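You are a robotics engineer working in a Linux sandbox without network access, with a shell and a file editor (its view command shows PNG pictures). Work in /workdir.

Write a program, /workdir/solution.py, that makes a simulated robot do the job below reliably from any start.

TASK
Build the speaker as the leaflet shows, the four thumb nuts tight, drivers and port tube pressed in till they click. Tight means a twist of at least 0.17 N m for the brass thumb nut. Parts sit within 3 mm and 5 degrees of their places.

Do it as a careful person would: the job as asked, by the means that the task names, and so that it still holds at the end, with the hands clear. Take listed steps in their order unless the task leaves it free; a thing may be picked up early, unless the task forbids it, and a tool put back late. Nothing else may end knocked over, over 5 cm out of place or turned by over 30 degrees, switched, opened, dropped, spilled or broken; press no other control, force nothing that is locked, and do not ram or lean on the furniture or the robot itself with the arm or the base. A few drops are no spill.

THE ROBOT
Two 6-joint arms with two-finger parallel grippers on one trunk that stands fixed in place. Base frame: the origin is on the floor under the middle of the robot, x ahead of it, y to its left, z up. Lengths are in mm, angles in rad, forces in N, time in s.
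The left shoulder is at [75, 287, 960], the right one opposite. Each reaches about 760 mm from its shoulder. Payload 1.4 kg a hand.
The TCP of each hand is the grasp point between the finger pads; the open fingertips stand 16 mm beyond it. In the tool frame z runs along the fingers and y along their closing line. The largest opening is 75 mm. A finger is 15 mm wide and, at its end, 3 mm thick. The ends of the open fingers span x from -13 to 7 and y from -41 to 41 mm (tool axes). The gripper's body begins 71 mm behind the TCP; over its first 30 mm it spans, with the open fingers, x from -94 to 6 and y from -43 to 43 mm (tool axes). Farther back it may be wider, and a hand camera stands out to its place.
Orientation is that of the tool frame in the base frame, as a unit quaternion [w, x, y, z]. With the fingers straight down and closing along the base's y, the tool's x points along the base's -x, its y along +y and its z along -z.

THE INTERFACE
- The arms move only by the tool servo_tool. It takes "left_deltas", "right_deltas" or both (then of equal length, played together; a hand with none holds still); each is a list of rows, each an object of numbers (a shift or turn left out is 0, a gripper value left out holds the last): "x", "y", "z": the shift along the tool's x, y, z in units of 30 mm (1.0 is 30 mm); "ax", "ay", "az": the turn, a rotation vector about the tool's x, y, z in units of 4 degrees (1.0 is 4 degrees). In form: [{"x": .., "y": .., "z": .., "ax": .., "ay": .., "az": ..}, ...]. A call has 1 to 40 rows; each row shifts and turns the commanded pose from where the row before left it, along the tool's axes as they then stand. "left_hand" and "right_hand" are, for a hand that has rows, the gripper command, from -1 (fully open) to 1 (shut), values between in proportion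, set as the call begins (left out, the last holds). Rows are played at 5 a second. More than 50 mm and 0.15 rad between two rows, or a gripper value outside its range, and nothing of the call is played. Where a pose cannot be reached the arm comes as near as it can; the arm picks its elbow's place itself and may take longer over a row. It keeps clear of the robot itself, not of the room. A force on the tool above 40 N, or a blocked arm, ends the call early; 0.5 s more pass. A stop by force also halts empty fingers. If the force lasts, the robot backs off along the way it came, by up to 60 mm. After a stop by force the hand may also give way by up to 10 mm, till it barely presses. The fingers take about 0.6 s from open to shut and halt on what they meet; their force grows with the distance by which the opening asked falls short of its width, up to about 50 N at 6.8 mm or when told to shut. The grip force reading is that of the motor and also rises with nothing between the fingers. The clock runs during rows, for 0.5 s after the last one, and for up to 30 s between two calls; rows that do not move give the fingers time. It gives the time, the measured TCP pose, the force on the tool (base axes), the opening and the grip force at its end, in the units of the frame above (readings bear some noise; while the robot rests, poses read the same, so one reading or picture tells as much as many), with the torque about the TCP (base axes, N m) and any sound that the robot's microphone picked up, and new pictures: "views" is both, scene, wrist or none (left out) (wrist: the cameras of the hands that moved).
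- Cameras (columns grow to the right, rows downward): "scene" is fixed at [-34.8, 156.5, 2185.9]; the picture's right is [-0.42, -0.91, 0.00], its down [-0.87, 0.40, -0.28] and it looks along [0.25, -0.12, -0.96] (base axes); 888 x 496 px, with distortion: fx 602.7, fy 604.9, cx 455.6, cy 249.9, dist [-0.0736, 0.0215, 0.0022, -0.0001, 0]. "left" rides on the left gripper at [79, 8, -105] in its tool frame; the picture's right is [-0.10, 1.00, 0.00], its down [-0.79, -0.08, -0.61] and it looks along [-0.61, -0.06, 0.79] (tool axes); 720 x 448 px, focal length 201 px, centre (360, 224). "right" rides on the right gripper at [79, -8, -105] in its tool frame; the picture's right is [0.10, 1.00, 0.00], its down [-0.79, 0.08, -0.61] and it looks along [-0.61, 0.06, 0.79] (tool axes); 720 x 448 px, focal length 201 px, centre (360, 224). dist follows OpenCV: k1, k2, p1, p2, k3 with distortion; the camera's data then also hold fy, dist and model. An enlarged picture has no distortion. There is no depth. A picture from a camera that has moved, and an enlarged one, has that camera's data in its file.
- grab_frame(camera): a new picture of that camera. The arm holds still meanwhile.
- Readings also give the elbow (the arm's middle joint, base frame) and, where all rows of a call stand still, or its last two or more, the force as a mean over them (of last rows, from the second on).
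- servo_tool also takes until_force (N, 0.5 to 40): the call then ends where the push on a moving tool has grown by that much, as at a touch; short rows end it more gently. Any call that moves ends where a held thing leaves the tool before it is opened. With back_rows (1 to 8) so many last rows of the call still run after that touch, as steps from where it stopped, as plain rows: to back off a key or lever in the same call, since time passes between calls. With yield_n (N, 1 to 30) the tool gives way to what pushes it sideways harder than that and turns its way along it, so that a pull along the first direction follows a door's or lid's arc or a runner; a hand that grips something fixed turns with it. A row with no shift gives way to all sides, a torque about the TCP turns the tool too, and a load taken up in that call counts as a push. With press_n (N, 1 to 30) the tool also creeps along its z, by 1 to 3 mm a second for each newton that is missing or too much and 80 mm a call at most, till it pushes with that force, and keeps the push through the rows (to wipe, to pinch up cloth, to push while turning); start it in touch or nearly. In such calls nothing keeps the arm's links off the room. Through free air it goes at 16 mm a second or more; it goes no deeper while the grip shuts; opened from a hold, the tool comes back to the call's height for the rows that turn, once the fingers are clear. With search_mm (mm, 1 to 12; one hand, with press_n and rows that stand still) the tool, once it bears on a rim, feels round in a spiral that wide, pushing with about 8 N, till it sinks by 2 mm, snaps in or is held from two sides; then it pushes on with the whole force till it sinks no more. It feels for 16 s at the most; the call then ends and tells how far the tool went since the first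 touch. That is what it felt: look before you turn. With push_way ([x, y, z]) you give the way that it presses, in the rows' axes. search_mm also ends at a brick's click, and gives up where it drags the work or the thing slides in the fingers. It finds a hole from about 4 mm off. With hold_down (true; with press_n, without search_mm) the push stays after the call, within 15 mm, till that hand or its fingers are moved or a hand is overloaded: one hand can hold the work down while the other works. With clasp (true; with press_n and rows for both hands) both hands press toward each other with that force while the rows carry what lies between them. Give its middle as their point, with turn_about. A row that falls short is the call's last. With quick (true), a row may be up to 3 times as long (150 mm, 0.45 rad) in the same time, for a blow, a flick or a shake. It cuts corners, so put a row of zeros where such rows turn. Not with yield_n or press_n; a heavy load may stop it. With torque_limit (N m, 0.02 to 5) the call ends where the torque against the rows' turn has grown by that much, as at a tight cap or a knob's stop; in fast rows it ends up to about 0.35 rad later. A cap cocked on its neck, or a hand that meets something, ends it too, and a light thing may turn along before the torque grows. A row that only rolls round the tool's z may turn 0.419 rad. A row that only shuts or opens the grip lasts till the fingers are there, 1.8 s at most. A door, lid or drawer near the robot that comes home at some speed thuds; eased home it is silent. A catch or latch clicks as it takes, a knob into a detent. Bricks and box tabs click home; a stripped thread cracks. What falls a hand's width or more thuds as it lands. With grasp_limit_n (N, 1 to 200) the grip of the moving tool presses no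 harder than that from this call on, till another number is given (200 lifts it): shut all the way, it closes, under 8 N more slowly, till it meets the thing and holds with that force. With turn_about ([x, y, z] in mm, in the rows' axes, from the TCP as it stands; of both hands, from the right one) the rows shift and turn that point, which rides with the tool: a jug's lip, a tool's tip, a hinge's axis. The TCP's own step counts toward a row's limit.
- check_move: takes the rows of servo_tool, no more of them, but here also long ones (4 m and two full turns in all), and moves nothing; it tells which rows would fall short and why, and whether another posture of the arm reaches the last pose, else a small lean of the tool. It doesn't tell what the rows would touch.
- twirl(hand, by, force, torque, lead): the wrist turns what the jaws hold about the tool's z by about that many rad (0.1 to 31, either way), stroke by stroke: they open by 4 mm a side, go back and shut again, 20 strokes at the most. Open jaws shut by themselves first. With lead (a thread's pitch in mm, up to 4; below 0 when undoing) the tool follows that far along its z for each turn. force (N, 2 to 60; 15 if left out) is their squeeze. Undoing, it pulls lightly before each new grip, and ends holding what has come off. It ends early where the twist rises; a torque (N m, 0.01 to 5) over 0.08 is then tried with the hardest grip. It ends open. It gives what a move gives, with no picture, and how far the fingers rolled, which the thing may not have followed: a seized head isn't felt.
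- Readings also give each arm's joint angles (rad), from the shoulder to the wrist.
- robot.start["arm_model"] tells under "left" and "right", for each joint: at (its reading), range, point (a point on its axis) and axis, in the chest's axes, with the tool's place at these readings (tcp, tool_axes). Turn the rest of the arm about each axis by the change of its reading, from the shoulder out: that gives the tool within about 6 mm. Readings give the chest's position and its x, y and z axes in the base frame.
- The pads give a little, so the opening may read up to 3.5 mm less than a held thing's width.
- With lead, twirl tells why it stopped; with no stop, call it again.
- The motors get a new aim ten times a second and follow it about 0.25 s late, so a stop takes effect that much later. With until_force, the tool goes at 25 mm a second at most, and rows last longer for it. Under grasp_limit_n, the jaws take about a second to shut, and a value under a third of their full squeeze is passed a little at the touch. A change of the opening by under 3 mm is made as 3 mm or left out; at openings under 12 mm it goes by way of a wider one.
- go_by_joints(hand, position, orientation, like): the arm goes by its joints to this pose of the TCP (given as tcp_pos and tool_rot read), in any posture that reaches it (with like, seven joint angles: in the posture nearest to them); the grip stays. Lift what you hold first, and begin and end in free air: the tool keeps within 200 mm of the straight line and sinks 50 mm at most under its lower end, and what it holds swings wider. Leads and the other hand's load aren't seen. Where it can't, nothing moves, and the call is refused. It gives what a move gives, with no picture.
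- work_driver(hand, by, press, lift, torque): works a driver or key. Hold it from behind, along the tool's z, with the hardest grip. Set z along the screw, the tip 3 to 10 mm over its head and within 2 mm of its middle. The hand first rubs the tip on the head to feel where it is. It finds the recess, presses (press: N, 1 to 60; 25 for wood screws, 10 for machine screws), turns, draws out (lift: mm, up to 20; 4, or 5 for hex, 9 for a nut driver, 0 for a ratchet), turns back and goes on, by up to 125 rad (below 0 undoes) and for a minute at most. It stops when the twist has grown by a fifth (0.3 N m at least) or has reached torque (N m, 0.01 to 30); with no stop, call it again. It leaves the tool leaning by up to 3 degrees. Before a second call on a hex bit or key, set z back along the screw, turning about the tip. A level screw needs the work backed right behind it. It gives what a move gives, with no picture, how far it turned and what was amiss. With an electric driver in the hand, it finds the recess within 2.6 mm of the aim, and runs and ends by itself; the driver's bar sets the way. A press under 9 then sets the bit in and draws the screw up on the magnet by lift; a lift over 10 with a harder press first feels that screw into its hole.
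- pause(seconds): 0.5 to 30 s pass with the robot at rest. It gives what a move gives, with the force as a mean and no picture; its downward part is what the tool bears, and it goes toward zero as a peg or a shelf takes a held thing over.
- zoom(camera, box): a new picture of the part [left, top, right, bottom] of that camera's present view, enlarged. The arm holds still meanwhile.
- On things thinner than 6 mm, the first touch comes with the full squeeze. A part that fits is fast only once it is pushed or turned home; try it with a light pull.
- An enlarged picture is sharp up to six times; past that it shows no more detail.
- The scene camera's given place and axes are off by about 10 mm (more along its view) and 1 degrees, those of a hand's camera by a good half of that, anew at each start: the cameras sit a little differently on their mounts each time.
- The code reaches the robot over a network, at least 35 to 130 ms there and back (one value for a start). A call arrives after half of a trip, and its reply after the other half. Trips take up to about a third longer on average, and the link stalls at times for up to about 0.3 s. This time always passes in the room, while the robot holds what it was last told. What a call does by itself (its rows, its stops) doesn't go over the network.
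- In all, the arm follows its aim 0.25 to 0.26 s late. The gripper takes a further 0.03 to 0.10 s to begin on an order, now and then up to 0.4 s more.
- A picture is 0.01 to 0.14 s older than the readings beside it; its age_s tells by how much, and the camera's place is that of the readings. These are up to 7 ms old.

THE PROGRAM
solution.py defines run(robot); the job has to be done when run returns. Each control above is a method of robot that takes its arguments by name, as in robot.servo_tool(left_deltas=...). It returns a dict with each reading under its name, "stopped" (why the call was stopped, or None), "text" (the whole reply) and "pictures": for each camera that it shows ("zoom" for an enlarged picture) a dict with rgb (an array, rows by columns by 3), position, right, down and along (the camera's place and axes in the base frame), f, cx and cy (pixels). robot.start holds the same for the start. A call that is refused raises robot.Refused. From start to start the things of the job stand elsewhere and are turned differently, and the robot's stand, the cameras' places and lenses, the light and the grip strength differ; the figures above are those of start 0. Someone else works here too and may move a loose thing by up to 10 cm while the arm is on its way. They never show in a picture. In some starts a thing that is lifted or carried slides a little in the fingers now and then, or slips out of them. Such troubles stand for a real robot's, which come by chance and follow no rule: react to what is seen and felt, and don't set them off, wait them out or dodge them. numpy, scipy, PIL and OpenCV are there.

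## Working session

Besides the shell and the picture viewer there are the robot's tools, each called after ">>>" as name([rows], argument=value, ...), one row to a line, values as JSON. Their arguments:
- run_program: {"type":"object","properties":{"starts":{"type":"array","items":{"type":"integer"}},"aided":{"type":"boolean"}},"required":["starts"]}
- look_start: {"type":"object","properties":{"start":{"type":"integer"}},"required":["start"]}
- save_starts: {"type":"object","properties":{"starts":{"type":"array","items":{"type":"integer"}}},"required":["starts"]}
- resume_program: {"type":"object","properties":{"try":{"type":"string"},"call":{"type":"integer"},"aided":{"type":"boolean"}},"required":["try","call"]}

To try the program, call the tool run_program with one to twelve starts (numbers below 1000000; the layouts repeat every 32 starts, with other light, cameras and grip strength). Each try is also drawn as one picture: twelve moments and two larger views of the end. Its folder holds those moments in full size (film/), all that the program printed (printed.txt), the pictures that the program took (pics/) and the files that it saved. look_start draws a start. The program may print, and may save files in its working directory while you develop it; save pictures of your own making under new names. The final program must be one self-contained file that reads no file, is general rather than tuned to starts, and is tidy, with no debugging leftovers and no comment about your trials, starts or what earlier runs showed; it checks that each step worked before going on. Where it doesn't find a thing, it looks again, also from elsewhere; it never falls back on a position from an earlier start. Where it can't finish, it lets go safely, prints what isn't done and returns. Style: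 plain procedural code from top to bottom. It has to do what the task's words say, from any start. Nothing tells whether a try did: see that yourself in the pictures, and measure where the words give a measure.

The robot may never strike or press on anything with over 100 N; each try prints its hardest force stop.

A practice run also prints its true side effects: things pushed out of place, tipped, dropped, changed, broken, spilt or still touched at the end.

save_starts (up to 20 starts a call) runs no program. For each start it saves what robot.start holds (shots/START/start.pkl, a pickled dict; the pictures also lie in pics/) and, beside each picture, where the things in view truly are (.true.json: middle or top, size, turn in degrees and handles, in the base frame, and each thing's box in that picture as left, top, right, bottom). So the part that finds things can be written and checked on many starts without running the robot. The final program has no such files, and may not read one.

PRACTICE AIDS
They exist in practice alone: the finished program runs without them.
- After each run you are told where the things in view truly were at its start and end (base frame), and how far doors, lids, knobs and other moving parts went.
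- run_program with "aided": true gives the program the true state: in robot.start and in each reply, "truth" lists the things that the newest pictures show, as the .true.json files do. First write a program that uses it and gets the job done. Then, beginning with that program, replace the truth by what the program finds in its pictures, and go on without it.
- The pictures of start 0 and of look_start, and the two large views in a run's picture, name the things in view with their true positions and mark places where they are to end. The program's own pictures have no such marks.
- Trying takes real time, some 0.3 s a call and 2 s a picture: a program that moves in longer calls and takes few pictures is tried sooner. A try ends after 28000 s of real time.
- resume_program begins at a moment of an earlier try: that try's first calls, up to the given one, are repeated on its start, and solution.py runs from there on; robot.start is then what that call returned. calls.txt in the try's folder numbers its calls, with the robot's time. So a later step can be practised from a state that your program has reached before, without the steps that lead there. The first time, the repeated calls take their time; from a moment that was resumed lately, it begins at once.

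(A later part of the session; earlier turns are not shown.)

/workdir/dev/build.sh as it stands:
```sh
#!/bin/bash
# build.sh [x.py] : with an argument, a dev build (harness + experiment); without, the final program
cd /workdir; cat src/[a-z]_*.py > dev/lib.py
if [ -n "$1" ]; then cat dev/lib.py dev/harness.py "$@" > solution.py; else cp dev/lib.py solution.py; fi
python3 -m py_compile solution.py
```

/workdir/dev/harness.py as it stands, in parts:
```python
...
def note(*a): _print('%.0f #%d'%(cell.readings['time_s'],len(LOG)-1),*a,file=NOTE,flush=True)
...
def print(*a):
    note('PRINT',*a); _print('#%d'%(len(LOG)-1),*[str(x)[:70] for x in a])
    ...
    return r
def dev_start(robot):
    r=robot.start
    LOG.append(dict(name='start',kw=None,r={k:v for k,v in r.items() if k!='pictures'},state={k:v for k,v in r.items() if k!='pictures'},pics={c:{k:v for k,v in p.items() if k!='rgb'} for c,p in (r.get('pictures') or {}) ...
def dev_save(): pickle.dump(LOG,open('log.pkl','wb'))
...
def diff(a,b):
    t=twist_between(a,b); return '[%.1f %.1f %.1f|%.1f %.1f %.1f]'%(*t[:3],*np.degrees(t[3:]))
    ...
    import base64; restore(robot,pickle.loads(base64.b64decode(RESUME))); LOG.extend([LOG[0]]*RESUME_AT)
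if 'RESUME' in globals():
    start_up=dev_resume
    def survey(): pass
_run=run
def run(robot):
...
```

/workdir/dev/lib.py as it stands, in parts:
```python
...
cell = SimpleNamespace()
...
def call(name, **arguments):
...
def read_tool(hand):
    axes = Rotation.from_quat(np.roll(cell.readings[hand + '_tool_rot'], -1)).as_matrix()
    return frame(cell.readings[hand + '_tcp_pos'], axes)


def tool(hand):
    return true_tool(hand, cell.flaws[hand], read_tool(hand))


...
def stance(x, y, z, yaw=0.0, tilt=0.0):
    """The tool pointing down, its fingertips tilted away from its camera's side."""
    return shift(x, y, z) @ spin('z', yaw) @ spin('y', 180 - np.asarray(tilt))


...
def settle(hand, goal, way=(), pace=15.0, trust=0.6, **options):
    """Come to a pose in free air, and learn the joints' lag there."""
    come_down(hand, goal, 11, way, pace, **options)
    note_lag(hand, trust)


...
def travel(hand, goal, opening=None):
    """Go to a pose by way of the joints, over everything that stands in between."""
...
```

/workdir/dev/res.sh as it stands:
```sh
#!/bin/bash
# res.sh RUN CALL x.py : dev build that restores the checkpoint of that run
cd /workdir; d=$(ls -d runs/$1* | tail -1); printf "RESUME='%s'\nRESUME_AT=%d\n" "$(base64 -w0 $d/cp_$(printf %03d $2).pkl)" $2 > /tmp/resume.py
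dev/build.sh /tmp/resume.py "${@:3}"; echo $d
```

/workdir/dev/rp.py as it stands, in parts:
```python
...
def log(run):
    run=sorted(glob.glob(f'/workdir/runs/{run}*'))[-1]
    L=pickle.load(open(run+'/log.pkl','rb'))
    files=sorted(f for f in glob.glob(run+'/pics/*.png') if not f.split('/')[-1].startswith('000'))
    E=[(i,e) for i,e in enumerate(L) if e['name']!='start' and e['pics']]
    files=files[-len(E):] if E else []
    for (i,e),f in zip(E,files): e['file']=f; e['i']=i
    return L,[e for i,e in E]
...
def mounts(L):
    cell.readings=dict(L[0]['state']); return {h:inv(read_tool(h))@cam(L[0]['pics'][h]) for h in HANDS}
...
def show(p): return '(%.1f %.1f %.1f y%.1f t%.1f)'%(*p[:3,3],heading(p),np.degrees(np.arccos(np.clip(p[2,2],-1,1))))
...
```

View /workdir/dev/a.png

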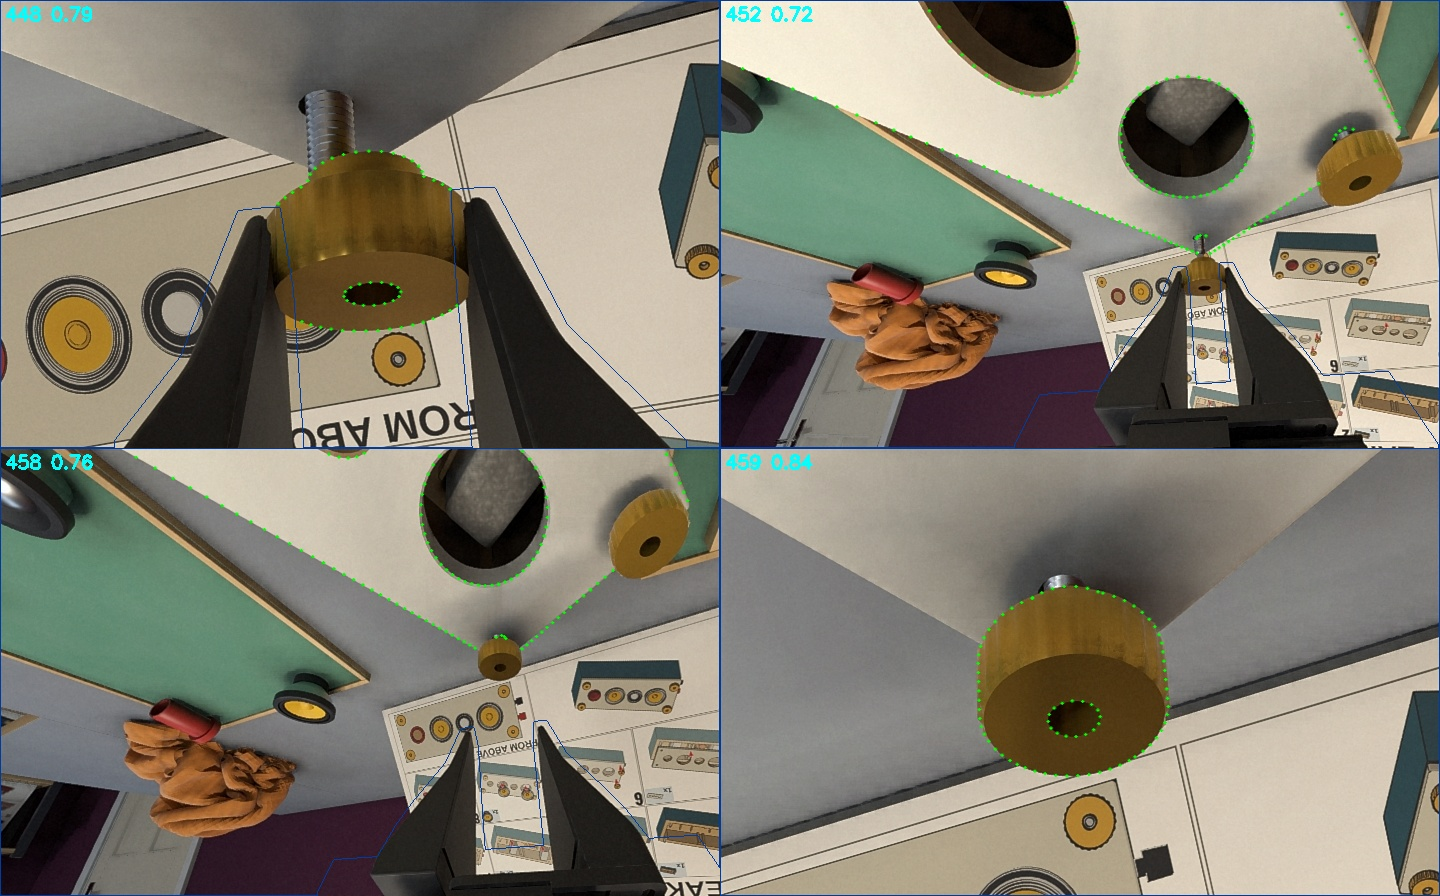

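```bash
cd /workdir/dev; python3 - <<'E'
from rp import *
L,E=log('027_start0')
cell.mounts=mounts(L)
for i in list(range(460,508))+list(range(524,548)):
    e=L[i]; s=e['state']
    if e['name']=='zoom': continue
    h='left' if 'left_deltas' in e['kw'] else 'right'
    cell.readings=s; cell.flaws=e['flaws']
    print(i,'%.1f'%s['time_s'],h[0],len(e['kw'][h+'_deltas']),show(tool(h)),'w',s[h+'_width'],'F',s[h+'_force'],'T',s[h+'_wrist_torque'],'STOP' if e['r']['stopped'] else '')
E
```

```text
460 794.1 l 24 (310.1 -7.3 887.1 y-111.9 t179.5) w 38.2 F [0.7, -0.5, 0.0] T [0.0, 0.03, -0.03] 
463 797.0 l 10 (298.4 -4.7 866.4 y-112.8 t179.0) w 38.2 F [-0.9, 0.1, 0.6] T [0.03, 0.02, 0.0] 
464 800.3 l 17 (296.4 -2.3 866.2 y166.2 t179.5) w 22.7 F [2.1, -0.8, 1.4] T [-0.24, -0.01, -0.03] STOP
465 802.3 l 7 (291.5 -3.6 862.5 y-112.8 t178.2) w 37.8 F [2.0, -1.9, -1.1] T [-0.05, 0.05, -0.03] 
466 803.5 l 2 (296.5 -6.1 863.2 y-112.4 t177.0) w 22.7 F [1.9, -1.4, 0.1] T [0.07, 0.18, -0.05] 
467 804.9 l 4 (295.9 -5.8 863.0 y-119.1 t177.1) w 22.7 F [0.1, 0.9, -0.3] T [0.01, 0.24, 0.04] 
468 806.2 l 4 (295.4 -5.7 863.0 y-126.5 t177.2) w 22.7 F [0.0, 0.8, -0.1] T [0.12, 0.25, 0.02] 
469 807.6 l 4 (294.8 -5.3 863.1 y-134.1 t177.3) w 22.7 F [0.3, 1.6, -0.3] T [0.07, 0.21, -0.01] 
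470 809.0 l 4 (294.2 -4.9 863.2 y-141.4 t177.1) w 22.7 F [0.4, -0.8, -0.1] T [0.15, 0.29, 0.04] 
471 810.4 l 4 (293.8 -4.9 863.0 y-148.8 t177.3) w 22.7 F [0.9, -0.5, -0.3] T [0.22, 0.28, -0.01] 
472 811.8 l 4 (293.4 -4.5 862.9 y-156.5 t177.5) w 22.7 F [-0.3, 0.5, 0.4] T [0.06, 0.13, 0.0] 
473 813.0 l 2 (292.1 -3.7 862.8 y-156.6 t177.8) w 37.4 F [-0.5, 0.0, 0.9] T [-0.01, -0.01, 0.05] 
474 814.4 l 4 (283.8 -1.3 887.4 y-156.1 t177.7) w 37.4 F [0.3, 1.6, -1.4] T [-0.02, 0.0, -0.01] 
476 818.1 l 15 (289.7 -4.3 890.6 y-112.6 t177.9) w 37.4 F [-0.1, 0.0, 1.3] T [0.02, 0.05, 0.01] 
479 820.8 l 9 (299.0 -1.7 866.8 y-112.8 t179.2) w 37.4 F [-0.9, -0.8, 0.2] T [0.01, 0.03, 0.0] 
480 827.2 l 17 (300.6 -0.5 866.1 y22.6 t179.5) w 22.0 F [1.9, -0.9, 2.7] T [-0.1, 0.15, 0.03] 
481 831.4 l 17 (298.9 -0.2 861.3 y-113.8 t179.6) w 38.2 F [2.1, -1.3, 0.1] T [0.07, 0.02, -0.03] 
482 835.5 l 17 (298.3 -1.4 860.7 y22.7 t179.5) w 22.0 F [0.0, 0.0, 1.3] T [-0.34, -0.06, 0.08] 
483 839.7 l 17 (298.5 -1.0 860.4 y-113.6 t179.5) w 37.8 F [-0.9, 2.2, 0.0] T [-0.02, -0.01, -0.03] 
484 843.9 l 17 (298.5 -1.4 860.7 y22.7 t179.7) w 21.2 F [2.2, -2.4, 0.9] T [0.0, 0.29, 0.08] 
485 848.3 l 17 (299.6 0.5 860.7 y-113.3 t179.8) w 38.5 F [2.0, -2.0, -0.5] T [0.06, -0.05, -0.03] 
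486 852.5 l 17 (298.7 -1.2 859.6 y22.7 t179.7) w 21.2 F [-1.1, 2.9, 0.1] T [-0.33, -0.06, 0.07] 
487 856.7 l 17 (299.8 -0.4 859.6 y-113.5 t179.7) w 38.2 F [-1.7, 1.3, -0.1] T [-0.04, -0.03, -0.05] 
488 860.9 l 17 (299.0 -1.7 859.4 y22.8 t179.5) w 21.2 F [0.2, -0.3, 1.7] T [-0.38, -0.01, 0.09] 
489 865.5 l 17 (299.2 -1.5 858.1 y-113.6 t179.7) w 38.2 F [-0.8, 2.0, 0.0] T [-0.04, -0.03, -0.01] 
490 869.7 l 17 (298.4 -1.8 858.3 y22.8 t179.8) w 21.2 F [1.6, -2.2, 1.4] T [-0.33, 0.1, 0.06] 
491 874.0 l 17 (298.8 -0.1 858.0 y-113.4 t179.7) w 38.2 F [-2.0, 2.7, -0.6] T [-0.06, 0.01, -0.03] 
492 878.1 l 17 (298.2 -1.8 858.0 y22.6 t179.7) w 21.2 F [0.4, -0.2, 2.4] T [-0.43, 0.0, 0.06] 
493 882.3 l 17 (299.2 -1.6 857.6 y-113.5 t179.8) w 38.2 F [-0.6, 1.1, 0.2] T [-0.01, -0.01, -0.01] 
494 886.5 l 17 (298.8 -1.7 858.2 y22.3 t179.9) w 21.2 F [2.5, -2.5, 0.9] T [-0.06, 0.19, 0.08] 
495 890.9 l 17 (298.5 -0.4 857.0 y-113.4 t179.7) w 38.2 F [3.9, -3.6, -1.3] T [-0.05, 0.0, -0.04] 
496 895.1 l 17 (297.9 -1.9 857.0 y22.7 t179.6) w 21.2 F [0.3, -1.1, 1.4] T [-0.16, 0.21, 0.05] 
497 899.3 l 17 (298.6 -0.8 856.8 y-113.9 t179.6) w 38.2 F [2.0, -2.8, -0.7] T [0.01, 0.02, -0.06] 
498 901.5 l 17 (301.0 -2.7 856.4 y-164.9 t179.1) w 21.2 F [2.4, -1.2, 1.2] T [0.08, 0.05, -0.2] STOP
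499 903.1 l 5 (298.9 -0.5 856.7 y-112.8 t179.8) w 38.2 F [1.4, -0.7, 0.6] T [-0.03, 0.0, -0.05] 
500 904.2 l 2 (299.6 -0.5 857.2 y-112.8 t179.6) w 22.0 F [1.4, -1.9, 0.0] T [0.03, 0.13, -0.08] 
501 905.6 l 4 (300.2 0.4 857.0 y-117.9 t179.4) w 21.2 F [0.3, 0.9, 0.5] T [0.08, 0.29, 0.21] 
502 907.0 l 4 (300.5 0.2 857.0 y-124.8 t179.5) w 21.2 F [-0.7, 1.3, 0.0] T [0.19, 0.21, 0.3] 
503 908.4 l 4 (300.6 -0.3 856.9 y-131.6 t179.7) w 21.2 F [-0.7, 0.6, -0.7] T [0.17, 0.18, 0.44] 
504 909.6 l 2 (299.7 0.5 857.4 y-134.3 t179.7) w 38.2 F [-1.3, 0.9, -0.3] T [-0.02, -0.02, 0.07] 
505 911.0 l 4 (298.0 3.7 881.2 y-134.0 t179.4) w 38.2 F [0.3, -0.3, 0.0] T [-0.01, -0.03, -0.01] 
507 914.7 l 15 (256.7 66.9 890.1 y-112.9 t179.5) w 38.2 F [-0.2, 0.6, 0.1] T [0.01, 0.01, -0.02] 
524 976.1 l 17 (258.1 70.6 857.7 y-113.2 t179.8) w 37.8 F [1.7, -0.7, 0.0] T [0.02, 0.01, -0.06] 
525 980.4 l 17 (257.4 70.2 856.7 y22.8 t179.5) w 22.7 F [3.3, -4.0, 1.3] T [0.21, 0.34, 0.05] 
526 984.6 l 17 (257.3 70.9 856.8 y-113.1 t179.6) w 37.8 F [2.5, -1.5, -0.4] T [-0.02, 0.03, -0.04] 
527 988.9 l 17 (257.4 70.7 856.4 y22.6 t179.4) w 22.7 F [-1.7, 2.1, 0.1] T [0.07, 0.15, 0.07] 
528 993.1 l 17 (257.1 70.8 856.4 y-113.1 t179.7) w 37.8 F [2.8, -2.4, -0.6] T [0.01, -0.01, -0.01] 
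529 996.8 l 17 (257.7 69.7 856.3 y84.6 t178.9) w 22.7 F [0.5, 2.5, 0.5] T [0.05, 0.44, -0.24] STOP
530 1000.0 l 13 (263.5 70.0 855.6 y-112.8 t179.6) w 37.8 F [0.3, -0.2, -0.1] T [0.03, 0.0, -0.02] 
531 1001.2 l 2 (259.7 71.8 855.1 y-113.1 t179.8) w 21.2 F [0.9, 0.4, -0.2] T [-0.04, 0.07, -0.03] 
532 1002.6 l 4 (260.4 71.7 854.9 y-118.3 t179.7) w 21.2 F [-4.6, 3.1, -0.5] T [-0.18, -0.25, 0.39] 
533 1003.8 l 2 (260.6 71.3 855.2 y-119.9 t179.6) w 38.2 F [-0.7, 0.4, 0.1] T [0.0, 0.02, 0.04] 
534 1005.1 l 4 (262.1 72.3 880.7 y-119.9 t179.9) w 38.2 F [-0.3, -0.6, -1.0] T [-0.04, -0.03, -0.02] 
536 1010.7 l 24 (514.4 130.7 888.1 y-82.8 t179.2) w 38.2 F [-5.1, 0.6, -1.6] T [-0.02, -0.02, 0.03] 
539 1013.7 l 10 (517.5 116.9 867.3 y-83.6 t179.5) w 38.2 F [3.5, -0.9, 0.8] T [0.01, 0.04, -0.01] 
540 1015.0 l 3 (516.3 118.4 866.2 y-98.1 t179.7) w 22.3 F [3.7, -0.8, 0.7] T [-0.05, 0.02, 0.04] 
541 1016.3 l 3 (515.6 119.5 857.5 y-83.7 t179.1) w 38.5 F [1.2, -0.8, 0.1] T [0.0, 0.05, -0.02] 
542 1017.7 l 3 (515.7 119.1 857.1 y-97.7 t179.3) w 21.2 F [-5.4, 2.6, -0.8] T [-0.06, 0.24, 0.06] 
543 1019.3 l 3 (516.5 120.5 860.5 y-83.9 t179.7) w 38.2 F [6.9, -3.0, -0.5] T [0.04, 0.02, -0.05] 
544 1020.7 l 3 (516.4 120.3 859.7 y-97.7 t179.5) w 22.3 F [-4.3, 2.4, 1.1] T [0.1, 0.18, 0.09] 
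545 1022.2 l 3 (516.7 119.5 859.3 y-83.8 t179.2) w 38.5 F [2.5, -0.2, -0.6] T [-0.04, -0.01, -0.03] 
546 1023.6 l 3 (515.8 119.4 858.7 y-97.5 t179.4) w 22.7 F [-5.1, 2.3, -0.2] T [0.05, 0.42, 0.08] 
547 1025.0 l 3 (515.9 119.0 859.9 y-83.8 t179.5) w 37.8 F [-4.4, 2.0, -0.2] T [0.01, -0.04, -0.05] 
```

```bash
cd /workdir; grep -l go_by_joints dev/*.py; grep -h "go_by" runs/*/calls.txt | head -5; cat dev/cmdtrack.py; tail -3 runs/027_start0/calls.txt | cut -c1-200; cd dev; python3 - <<'E'
from rp import *
L,E=log('027_start0')
print(L[464]['r']['text'])
print(L[0]['r'].keys())
E
```

```text
from core import *; from runs import *
import sys
def rd(s,h):
    q=s[h+'_tool_rot']; return frame(s[h+'_tcp_pos'],axes=Rotation.from_quat(q[1:]+q[:1]).as_matrix())
L=pickle.load(open(f'../runs/{sys.argv[1]}/log.pkl','rb')); h=sys.argv[2]
cmd=rd(L[0]['state'],h); out=[]
for e in L[1:]:
    if e['name']=='servo_tool' and h+'_deltas' in e['kw']:
        for r in e['kw'][h+'_deltas']:
            cmd=cmd@frame([30*r.get(k,0) for k in 'xyz'],axes=turn(np.radians([4*r.get(k,0) for k in ('ax','ay','az')])))
        d=twist_between(cmd,rd(e['state'],h)); out.append(np.r_[d[:3],np.degrees(d[3:]),len(e['kw'][h+'_deltas']),e['state'][h+'_force']])
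print(np.array(out)[int(sys.argv[3]):int(sys.argv[4])])
770 1345.7 s zoom
771 1346.7 s servo_tool
772 1352.9 s servo_tool
time_s: 800.3
left_tcp_pos: [297.8, -8.6, 868.4]
left_tool_rot: [0.003, 0.137, 0.991, -0.013]
left_force: [2.1, -0.8, 1.4]
left_wrist_torque: [-0.24, -0.01, -0.03]
left_width: 22.7
left_grasp_force: 49.6
left_joint angles: [0.846, 0.635, 0.0, 1.431, 1.054, 1.553, 0.571]
left_elbow: [177.1, 167.9, 1171.8]
right_tcp_pos: [174.8, -461.6, 1042.2]
right_tool_rot: [0.174, 0.453, 0.869, -0.094]
right_force: [-0.7, -0.7, -1.0]
right_wrist_torque: [0.01, 0.03, 0.0]
right_width: 34.2
right_grasp_force: 0.1
right_joint angles: [-0.946, -0.442, 0.0, 1.922, 1.264, 1.581, 0.012]
right_elbow: [6.0, -225.0, 1199.1]
left joints allow a turn about the tool's z of: [2.793, -1.396]
chest position: [-0.1, 0.0, 960.0]
chest axes: [[1.0, 0.0, 0.0], [0.0, 1.0, 0.0], [0.0, 0.0, 1.0]]
stopped in row 8 (left hand): the torque grew by the amount asked; the commanded pose is now the measured one
dict_keys(['stopped', 'text', 'time_s', 'left_tcp_pos', 'left_tool_rot', 'left_force', 'left_wrist_torque', 'left_width', 'left_grasp_force', 'left_joint angles', 'left_elbow', 'right_tcp_pos', 'right_tool_rot', 'right_force', 'right_wrist_torque', 'right_width', 'right_grasp_force', 'right_joint angles', 'right_elbow', 'chest position', 'chest axes', 'arm_model'])
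```

```bash
cd /workdir; cat > dev/x9.py <<'E'
def build():
    h='left'; goal=stance(380,120,900,-30,10)
    travel(h,goal)
    for k in range(2):
        settle(h,goal,trust=0); note('base',diff(cell.aims[h],read_tool(h)))
    for k in range(2):
        call('servo_tool',left_deltas=[dict(x=0.3,y=-0.2,z=-0.3,ax=0.5,az=0.6)])
        note('shifted',diff(cell.aims[h],read_tool(h)))
        a=cell.aims[h]; q=np.roll(Rotation.from_matrix(a[:3,:3]).as_quat(),1)
        r=call('go_by_joints',hand=h,position=a[:3,3].tolist(),orientation=q.tolist()); note('joints',diff(cell.aims[h],read_tool(h)),r['text'][-200:])
        call('servo_tool',left_deltas=[dict(x=0.0)]); note('still',diff(cell.aims[h],read_tool(h)))
        settle(h,goal,trust=0); note('after',diff(cell.aims[h],read_tool(h)))
    for k in range(3):
        call('pause',seconds=1); call('servo_tool',left_deltas=[dict(x=0.0)]); note('pause',diff(cell.aims[h],read_tool(h)))
    r=call('check_move',left_deltas=[dict(z=-60.0)]); note(r['text'])
    r=call('check_move',left_deltas=[dict(x=0.0)]); note(r['text'])
E
dev/res.sh 027_start0 30 dev/x9.py
```

```text
runs/027_start0
```

>>> resume_program(try="runs/027_start0", call=30)

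```text
start 0: the program ran to its end; ended at 72 s after 0 calls; force stops 0; side effects: none; picture: runs/028_start0/film.png
truly, at the start (base frame, mm): speaker cabinet middle [454.0, 78.0, 794.0], turned -23.0 degrees; crossover middle [404.0, 330.0, 770.0], turned -93.0 degrees; window brace middle [410.0, 450.0, 782.0], turned -93.0 degrees; damping pad middle [304.0, 425.0, 768.0], turned -1.0 degrees; damping pad middle [333.0, 296.0, 768.0], turned -48.0 degrees; speaker baffle middle [524.0, 359.0, 768.0], turned -93.0 degrees; woofer middle [582.0, -135.0, 768.0], turned 2.0 degrees; woofer middle [354.0, -269.0, 768.0], turned -169.0 degrees; tweeter middle [392.0, -106.0, 761.0], turned -171.0 degrees; port tube middle [560.0, -326.0, 765.0], turned 170.0 degrees; brass thumb nut middle [493.0, -85.0, 755.0], turned 40.0 degrees; brass thumb nut middle [510.0, -184.0, 755.0], turned 102.0 degrees; brass thumb nut middle [384.0, -332.0, 755.0], turned -133.0 degrees; brass thumb nut middle [445.0, -208.0, 755.0], turned -19.0 degrees; driver parts board middle [445.0, -212.0, 746.0], turned -90.0 degrees; cabinet parts board middle [436.0, 363.0, 753.0], turned -93.0 degrees
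truly, at the end (base frame, mm): speaker cabinet middle [454.0, 78.0, 794.0], turned -23.0 degrees; crossover middle [404.0, 330.0, 770.0], turned -93.0 degrees; window brace middle [410.0, 450.0, 782.0], turned -93.0 degrees; damping pad middle [304.0, 425.0, 768.0], turned -1.0 degrees; damping pad middle [333.0, 296.0, 768.0], turned -48.0 degrees; speaker baffle middle [524.0, 359.0, 768.0], turned -93.0 degrees; woofer middle [582.0, -135.0, 768.0], turned 2.0 degrees; woofer middle [354.0, -269.0, 768.0], turned -169.0 degrees; tweeter middle [392.0, -106.0, 761.0], turned -171.0 degrees; port tube middle [560.0, -326.0, 765.0], turned 170.0 degrees; brass thumb nut middle [493.0, -85.0, 755.0], turned 40.0 degrees; brass thumb nut middle [510.0, -184.0, 755.0], turned 102.0 degrees; brass thumb nut middle [384.0, -332.0, 755.0], turned -133.0 degrees; brass thumb nut middle [445.0, -208.0, 755.0], turned -19.0 degrees; driver parts board middle [445.0, -212.0, 746.0], turned -90.0 degrees; band t-shirt middle [693.0, -501.0, 784.0], its own corners (two of the hem, then the upper outer ends) [[685.0, -408.0, 743.0], [711.0, -512.0, 742.0], [564.0, -421.0, 752.0], [752.0, -433.0, 741.0]], the middle of its top edge [661.0, -612.0, 745.0], 12% lying open
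Traceback (most recent call last):
  File "solution.py", line 1690, in run
    try: _run(robot)
         ~~~~^^^^^^^
  File "solution.py", line 1585, in run
    start_up(robot)
    ~~~~~~~~^^^^^^^
  File "solution.py", line 1093, in start_up
    cell.lenses = {hand: robot.start['pictures'][hand] for hand in HANDS}
                         ~~~~~~~~~~~~~~~~~~~~~~~^^^^^^
KeyError: 'left'

t 72 real 46 calls 1
```

```bash
cd /workdir; cat runs/028*/note.txt | cut -c1-400
```

```text
(no output)
```

```bash
cd /workdir; python3 - <<'E'
s=open('dev/harness.py').read()
s=s.replace("""if 'RESUME' in globals():
    start_up=dev_resume
    def survey(): pass
""","")
s=s.replace("""    dev_start(robot)
    try: _run""","""    dev_start(robot)
    if 'RESUME' in globals(): globals().update(start_up=dev_resume,survey=lambda:None)
    try: _run""")
open('dev/harness.py','w').write(s)
E
dev/res.sh 027_start0 30 dev/x9.py
```

```text
runs/027_start0
```

>>> resume_program(try="runs/027_start0", call=30)

```text
start 0: the program ran to its end; ended at 113 s after 22 calls; force stops 0; side effects: none; picture: runs/029_start0/film.png
truly, at the start (base frame, mm): speaker cabinet middle [454.0, 78.0, 794.0], turned -23.0 degrees; crossover middle [404.0, 330.0, 770.0], turned -93.0 degrees; window brace middle [410.0, 450.0, 782.0], turned -93.0 degrees; damping pad middle [304.0, 425.0, 768.0], turned -1.0 degrees; damping pad middle [333.0, 296.0, 768.0], turned -48.0 degrees; speaker baffle middle [524.0, 359.0, 768.0], turned -93.0 degrees; woofer middle [582.0, -135.0, 768.0], turned 2.0 degrees; woofer middle [354.0, -269.0, 768.0], turned -169.0 degrees; tweeter middle [392.0, -106.0, 761.0], turned -171.0 degrees; port tube middle [560.0, -326.0, 765.0],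 turned 170.0 degrees; brass thumb nut middle [493.0, -85.0, 755.0], turned 40.0 degrees; brass thumb nut middle [510.0, -184.0, 755.0], turned 102.0 degrees; brass thumb nut middle [384.0, -332.0, 755.0], turned -133.0 degrees; brass thumb nut middle [445.0, -208.0, 755.0], turned -19.0 degrees; driver parts board middle [445.0, -212.0, 746.0], turned -90.0 degrees; cabinet parts board middle [436.0, 363.0, 753.0], turned -93.0 degrees
truly, at the end (base frame, mm): speaker cabinet middle [454.0, 78.0, 794.0], turned -23.0 degrees; crossover middle [404.0, 330.0, 770.0], turned -93.0 degrees; window brace middle [410.0, 450.0, 782.0], turned -93.0 degrees; damping pad middle [304.0, 425.0, 768.0], turned -1.0 degrees; damping pad middle [333.0, 296.0, 768.0], turned -48.0 degrees; speaker baffle middle [524.0, 359.0, 768.0], turned -93.0 degrees; woofer middle [582.0, -135.0, 768.0], turned 2.0 degrees; woofer middle [354.0, -269.0, 768.0], turned -169.0 degrees; tweeter middle [392.0, -106.0, 761.0], turned -171.0 degrees; port tube middle [560.0, -326.0, 765.0], turned 170.0 degrees; brass thumb nut middle [493.0, -85.0, 755.0], turned 40.0 degrees; brass thumb nut middle [510.0, -184.0, 755.0], turned 102.0 degrees; brass thumb nut middle [384.0, -332.0, 755.0], turned -133.0 degrees; brass thumb nut middle [445.0, -208.0, 755.0], turned -19.0 degrees; cabinet parts board middle [436.0, 363.0, 753.0], turned -93.0 degrees
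#48 Giving up: check_move was refused: -60.0 is not a number from -50 to 5
#51 Not done: crossover, damping pad, damping pad, window brace, baffle, t
t 112 real 23 calls 52
```

```bash
cd /workdir; cat runs/029*/note.txt | cut -c1-400
```

```text
86 #33 base [0.0 -0.3 2.0|-0.3 -0.3 0.2]
88 #34 base [0.6 -0.4 2.0|-0.3 -0.3 0.2]
89 #35 shifted [-9.4 1.9 4.5|-0.9 0.9 -2.5]
90 #36 joints [-1.8 0.7 0.5|-0.2 0.1 -0.3] ight_joint angles: [-0.953, -0.443, 0.0, 1.93, 1.25, 1.571, 0.003]
right_elbow: [5.9, -224.2, 1197.9]
chest position: [-0.1, 0.0, 960.0]
chest axes: [[1.0, 0.0, 0.0], [0.0, 1.0, 0.0], [0.0, 0.0, 1.0]]
90 #37 still [-1.9 0.5 0.7|-0.2 0.1 -0.3]
93 #38 after [-0.2 -0.8 2.3|-0.5 -0.1 0.1]
94 #39 shifted [-10.7 0.6 5.2|-1.1 1.1 -2.4]
94 #40 joints [-2.9 -0.7 1.2|-0.3 0.2 -0.6] ght_joint angles: [-0.953, -0.443, 0.0, 1.932, 1.25, 1.571, 0.003]
right_elbow: [5.9, -224.2, 1197.9]
chest position: [-0.1, 0.0, 960.0]
chest axes: [[1.0, 0.0, 0.0], [0.0, 1.0, 0.0], [0.0, 0.0, 1.0]]
95 #41 still [-1.6 -0.1 1.1|-0.2 0.2 -0.3]
98 #42 after [0.0 -0.9 3.0|-0.5 -0.1 0.2]
100 #44 pause [0.0 -0.8 3.0|-0.5 -0.1 0.2]
102 #46 pause [-0.1 -0.8 2.9|-0.5 -0.1 0.2]
104 #48 pause [-0.1 -0.8 2.8|-0.5 -0.1 0.2]
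104 #48 PRINT Giving up: check_move was refused: -60.0 is not a number from -50 to 50
104 #48 GET CLEAR F [-0.1  0.   0.4] T [ 0.01  0.02 -0.02] w 0.0 g 34.1 
113 #51 PRINT Not done: crossover, damping pad, damping pad, window brace, baffle, thumb nut, thumb nut, thumb nut, thumb nut, woofer, woofer, tweeter, port tube
```

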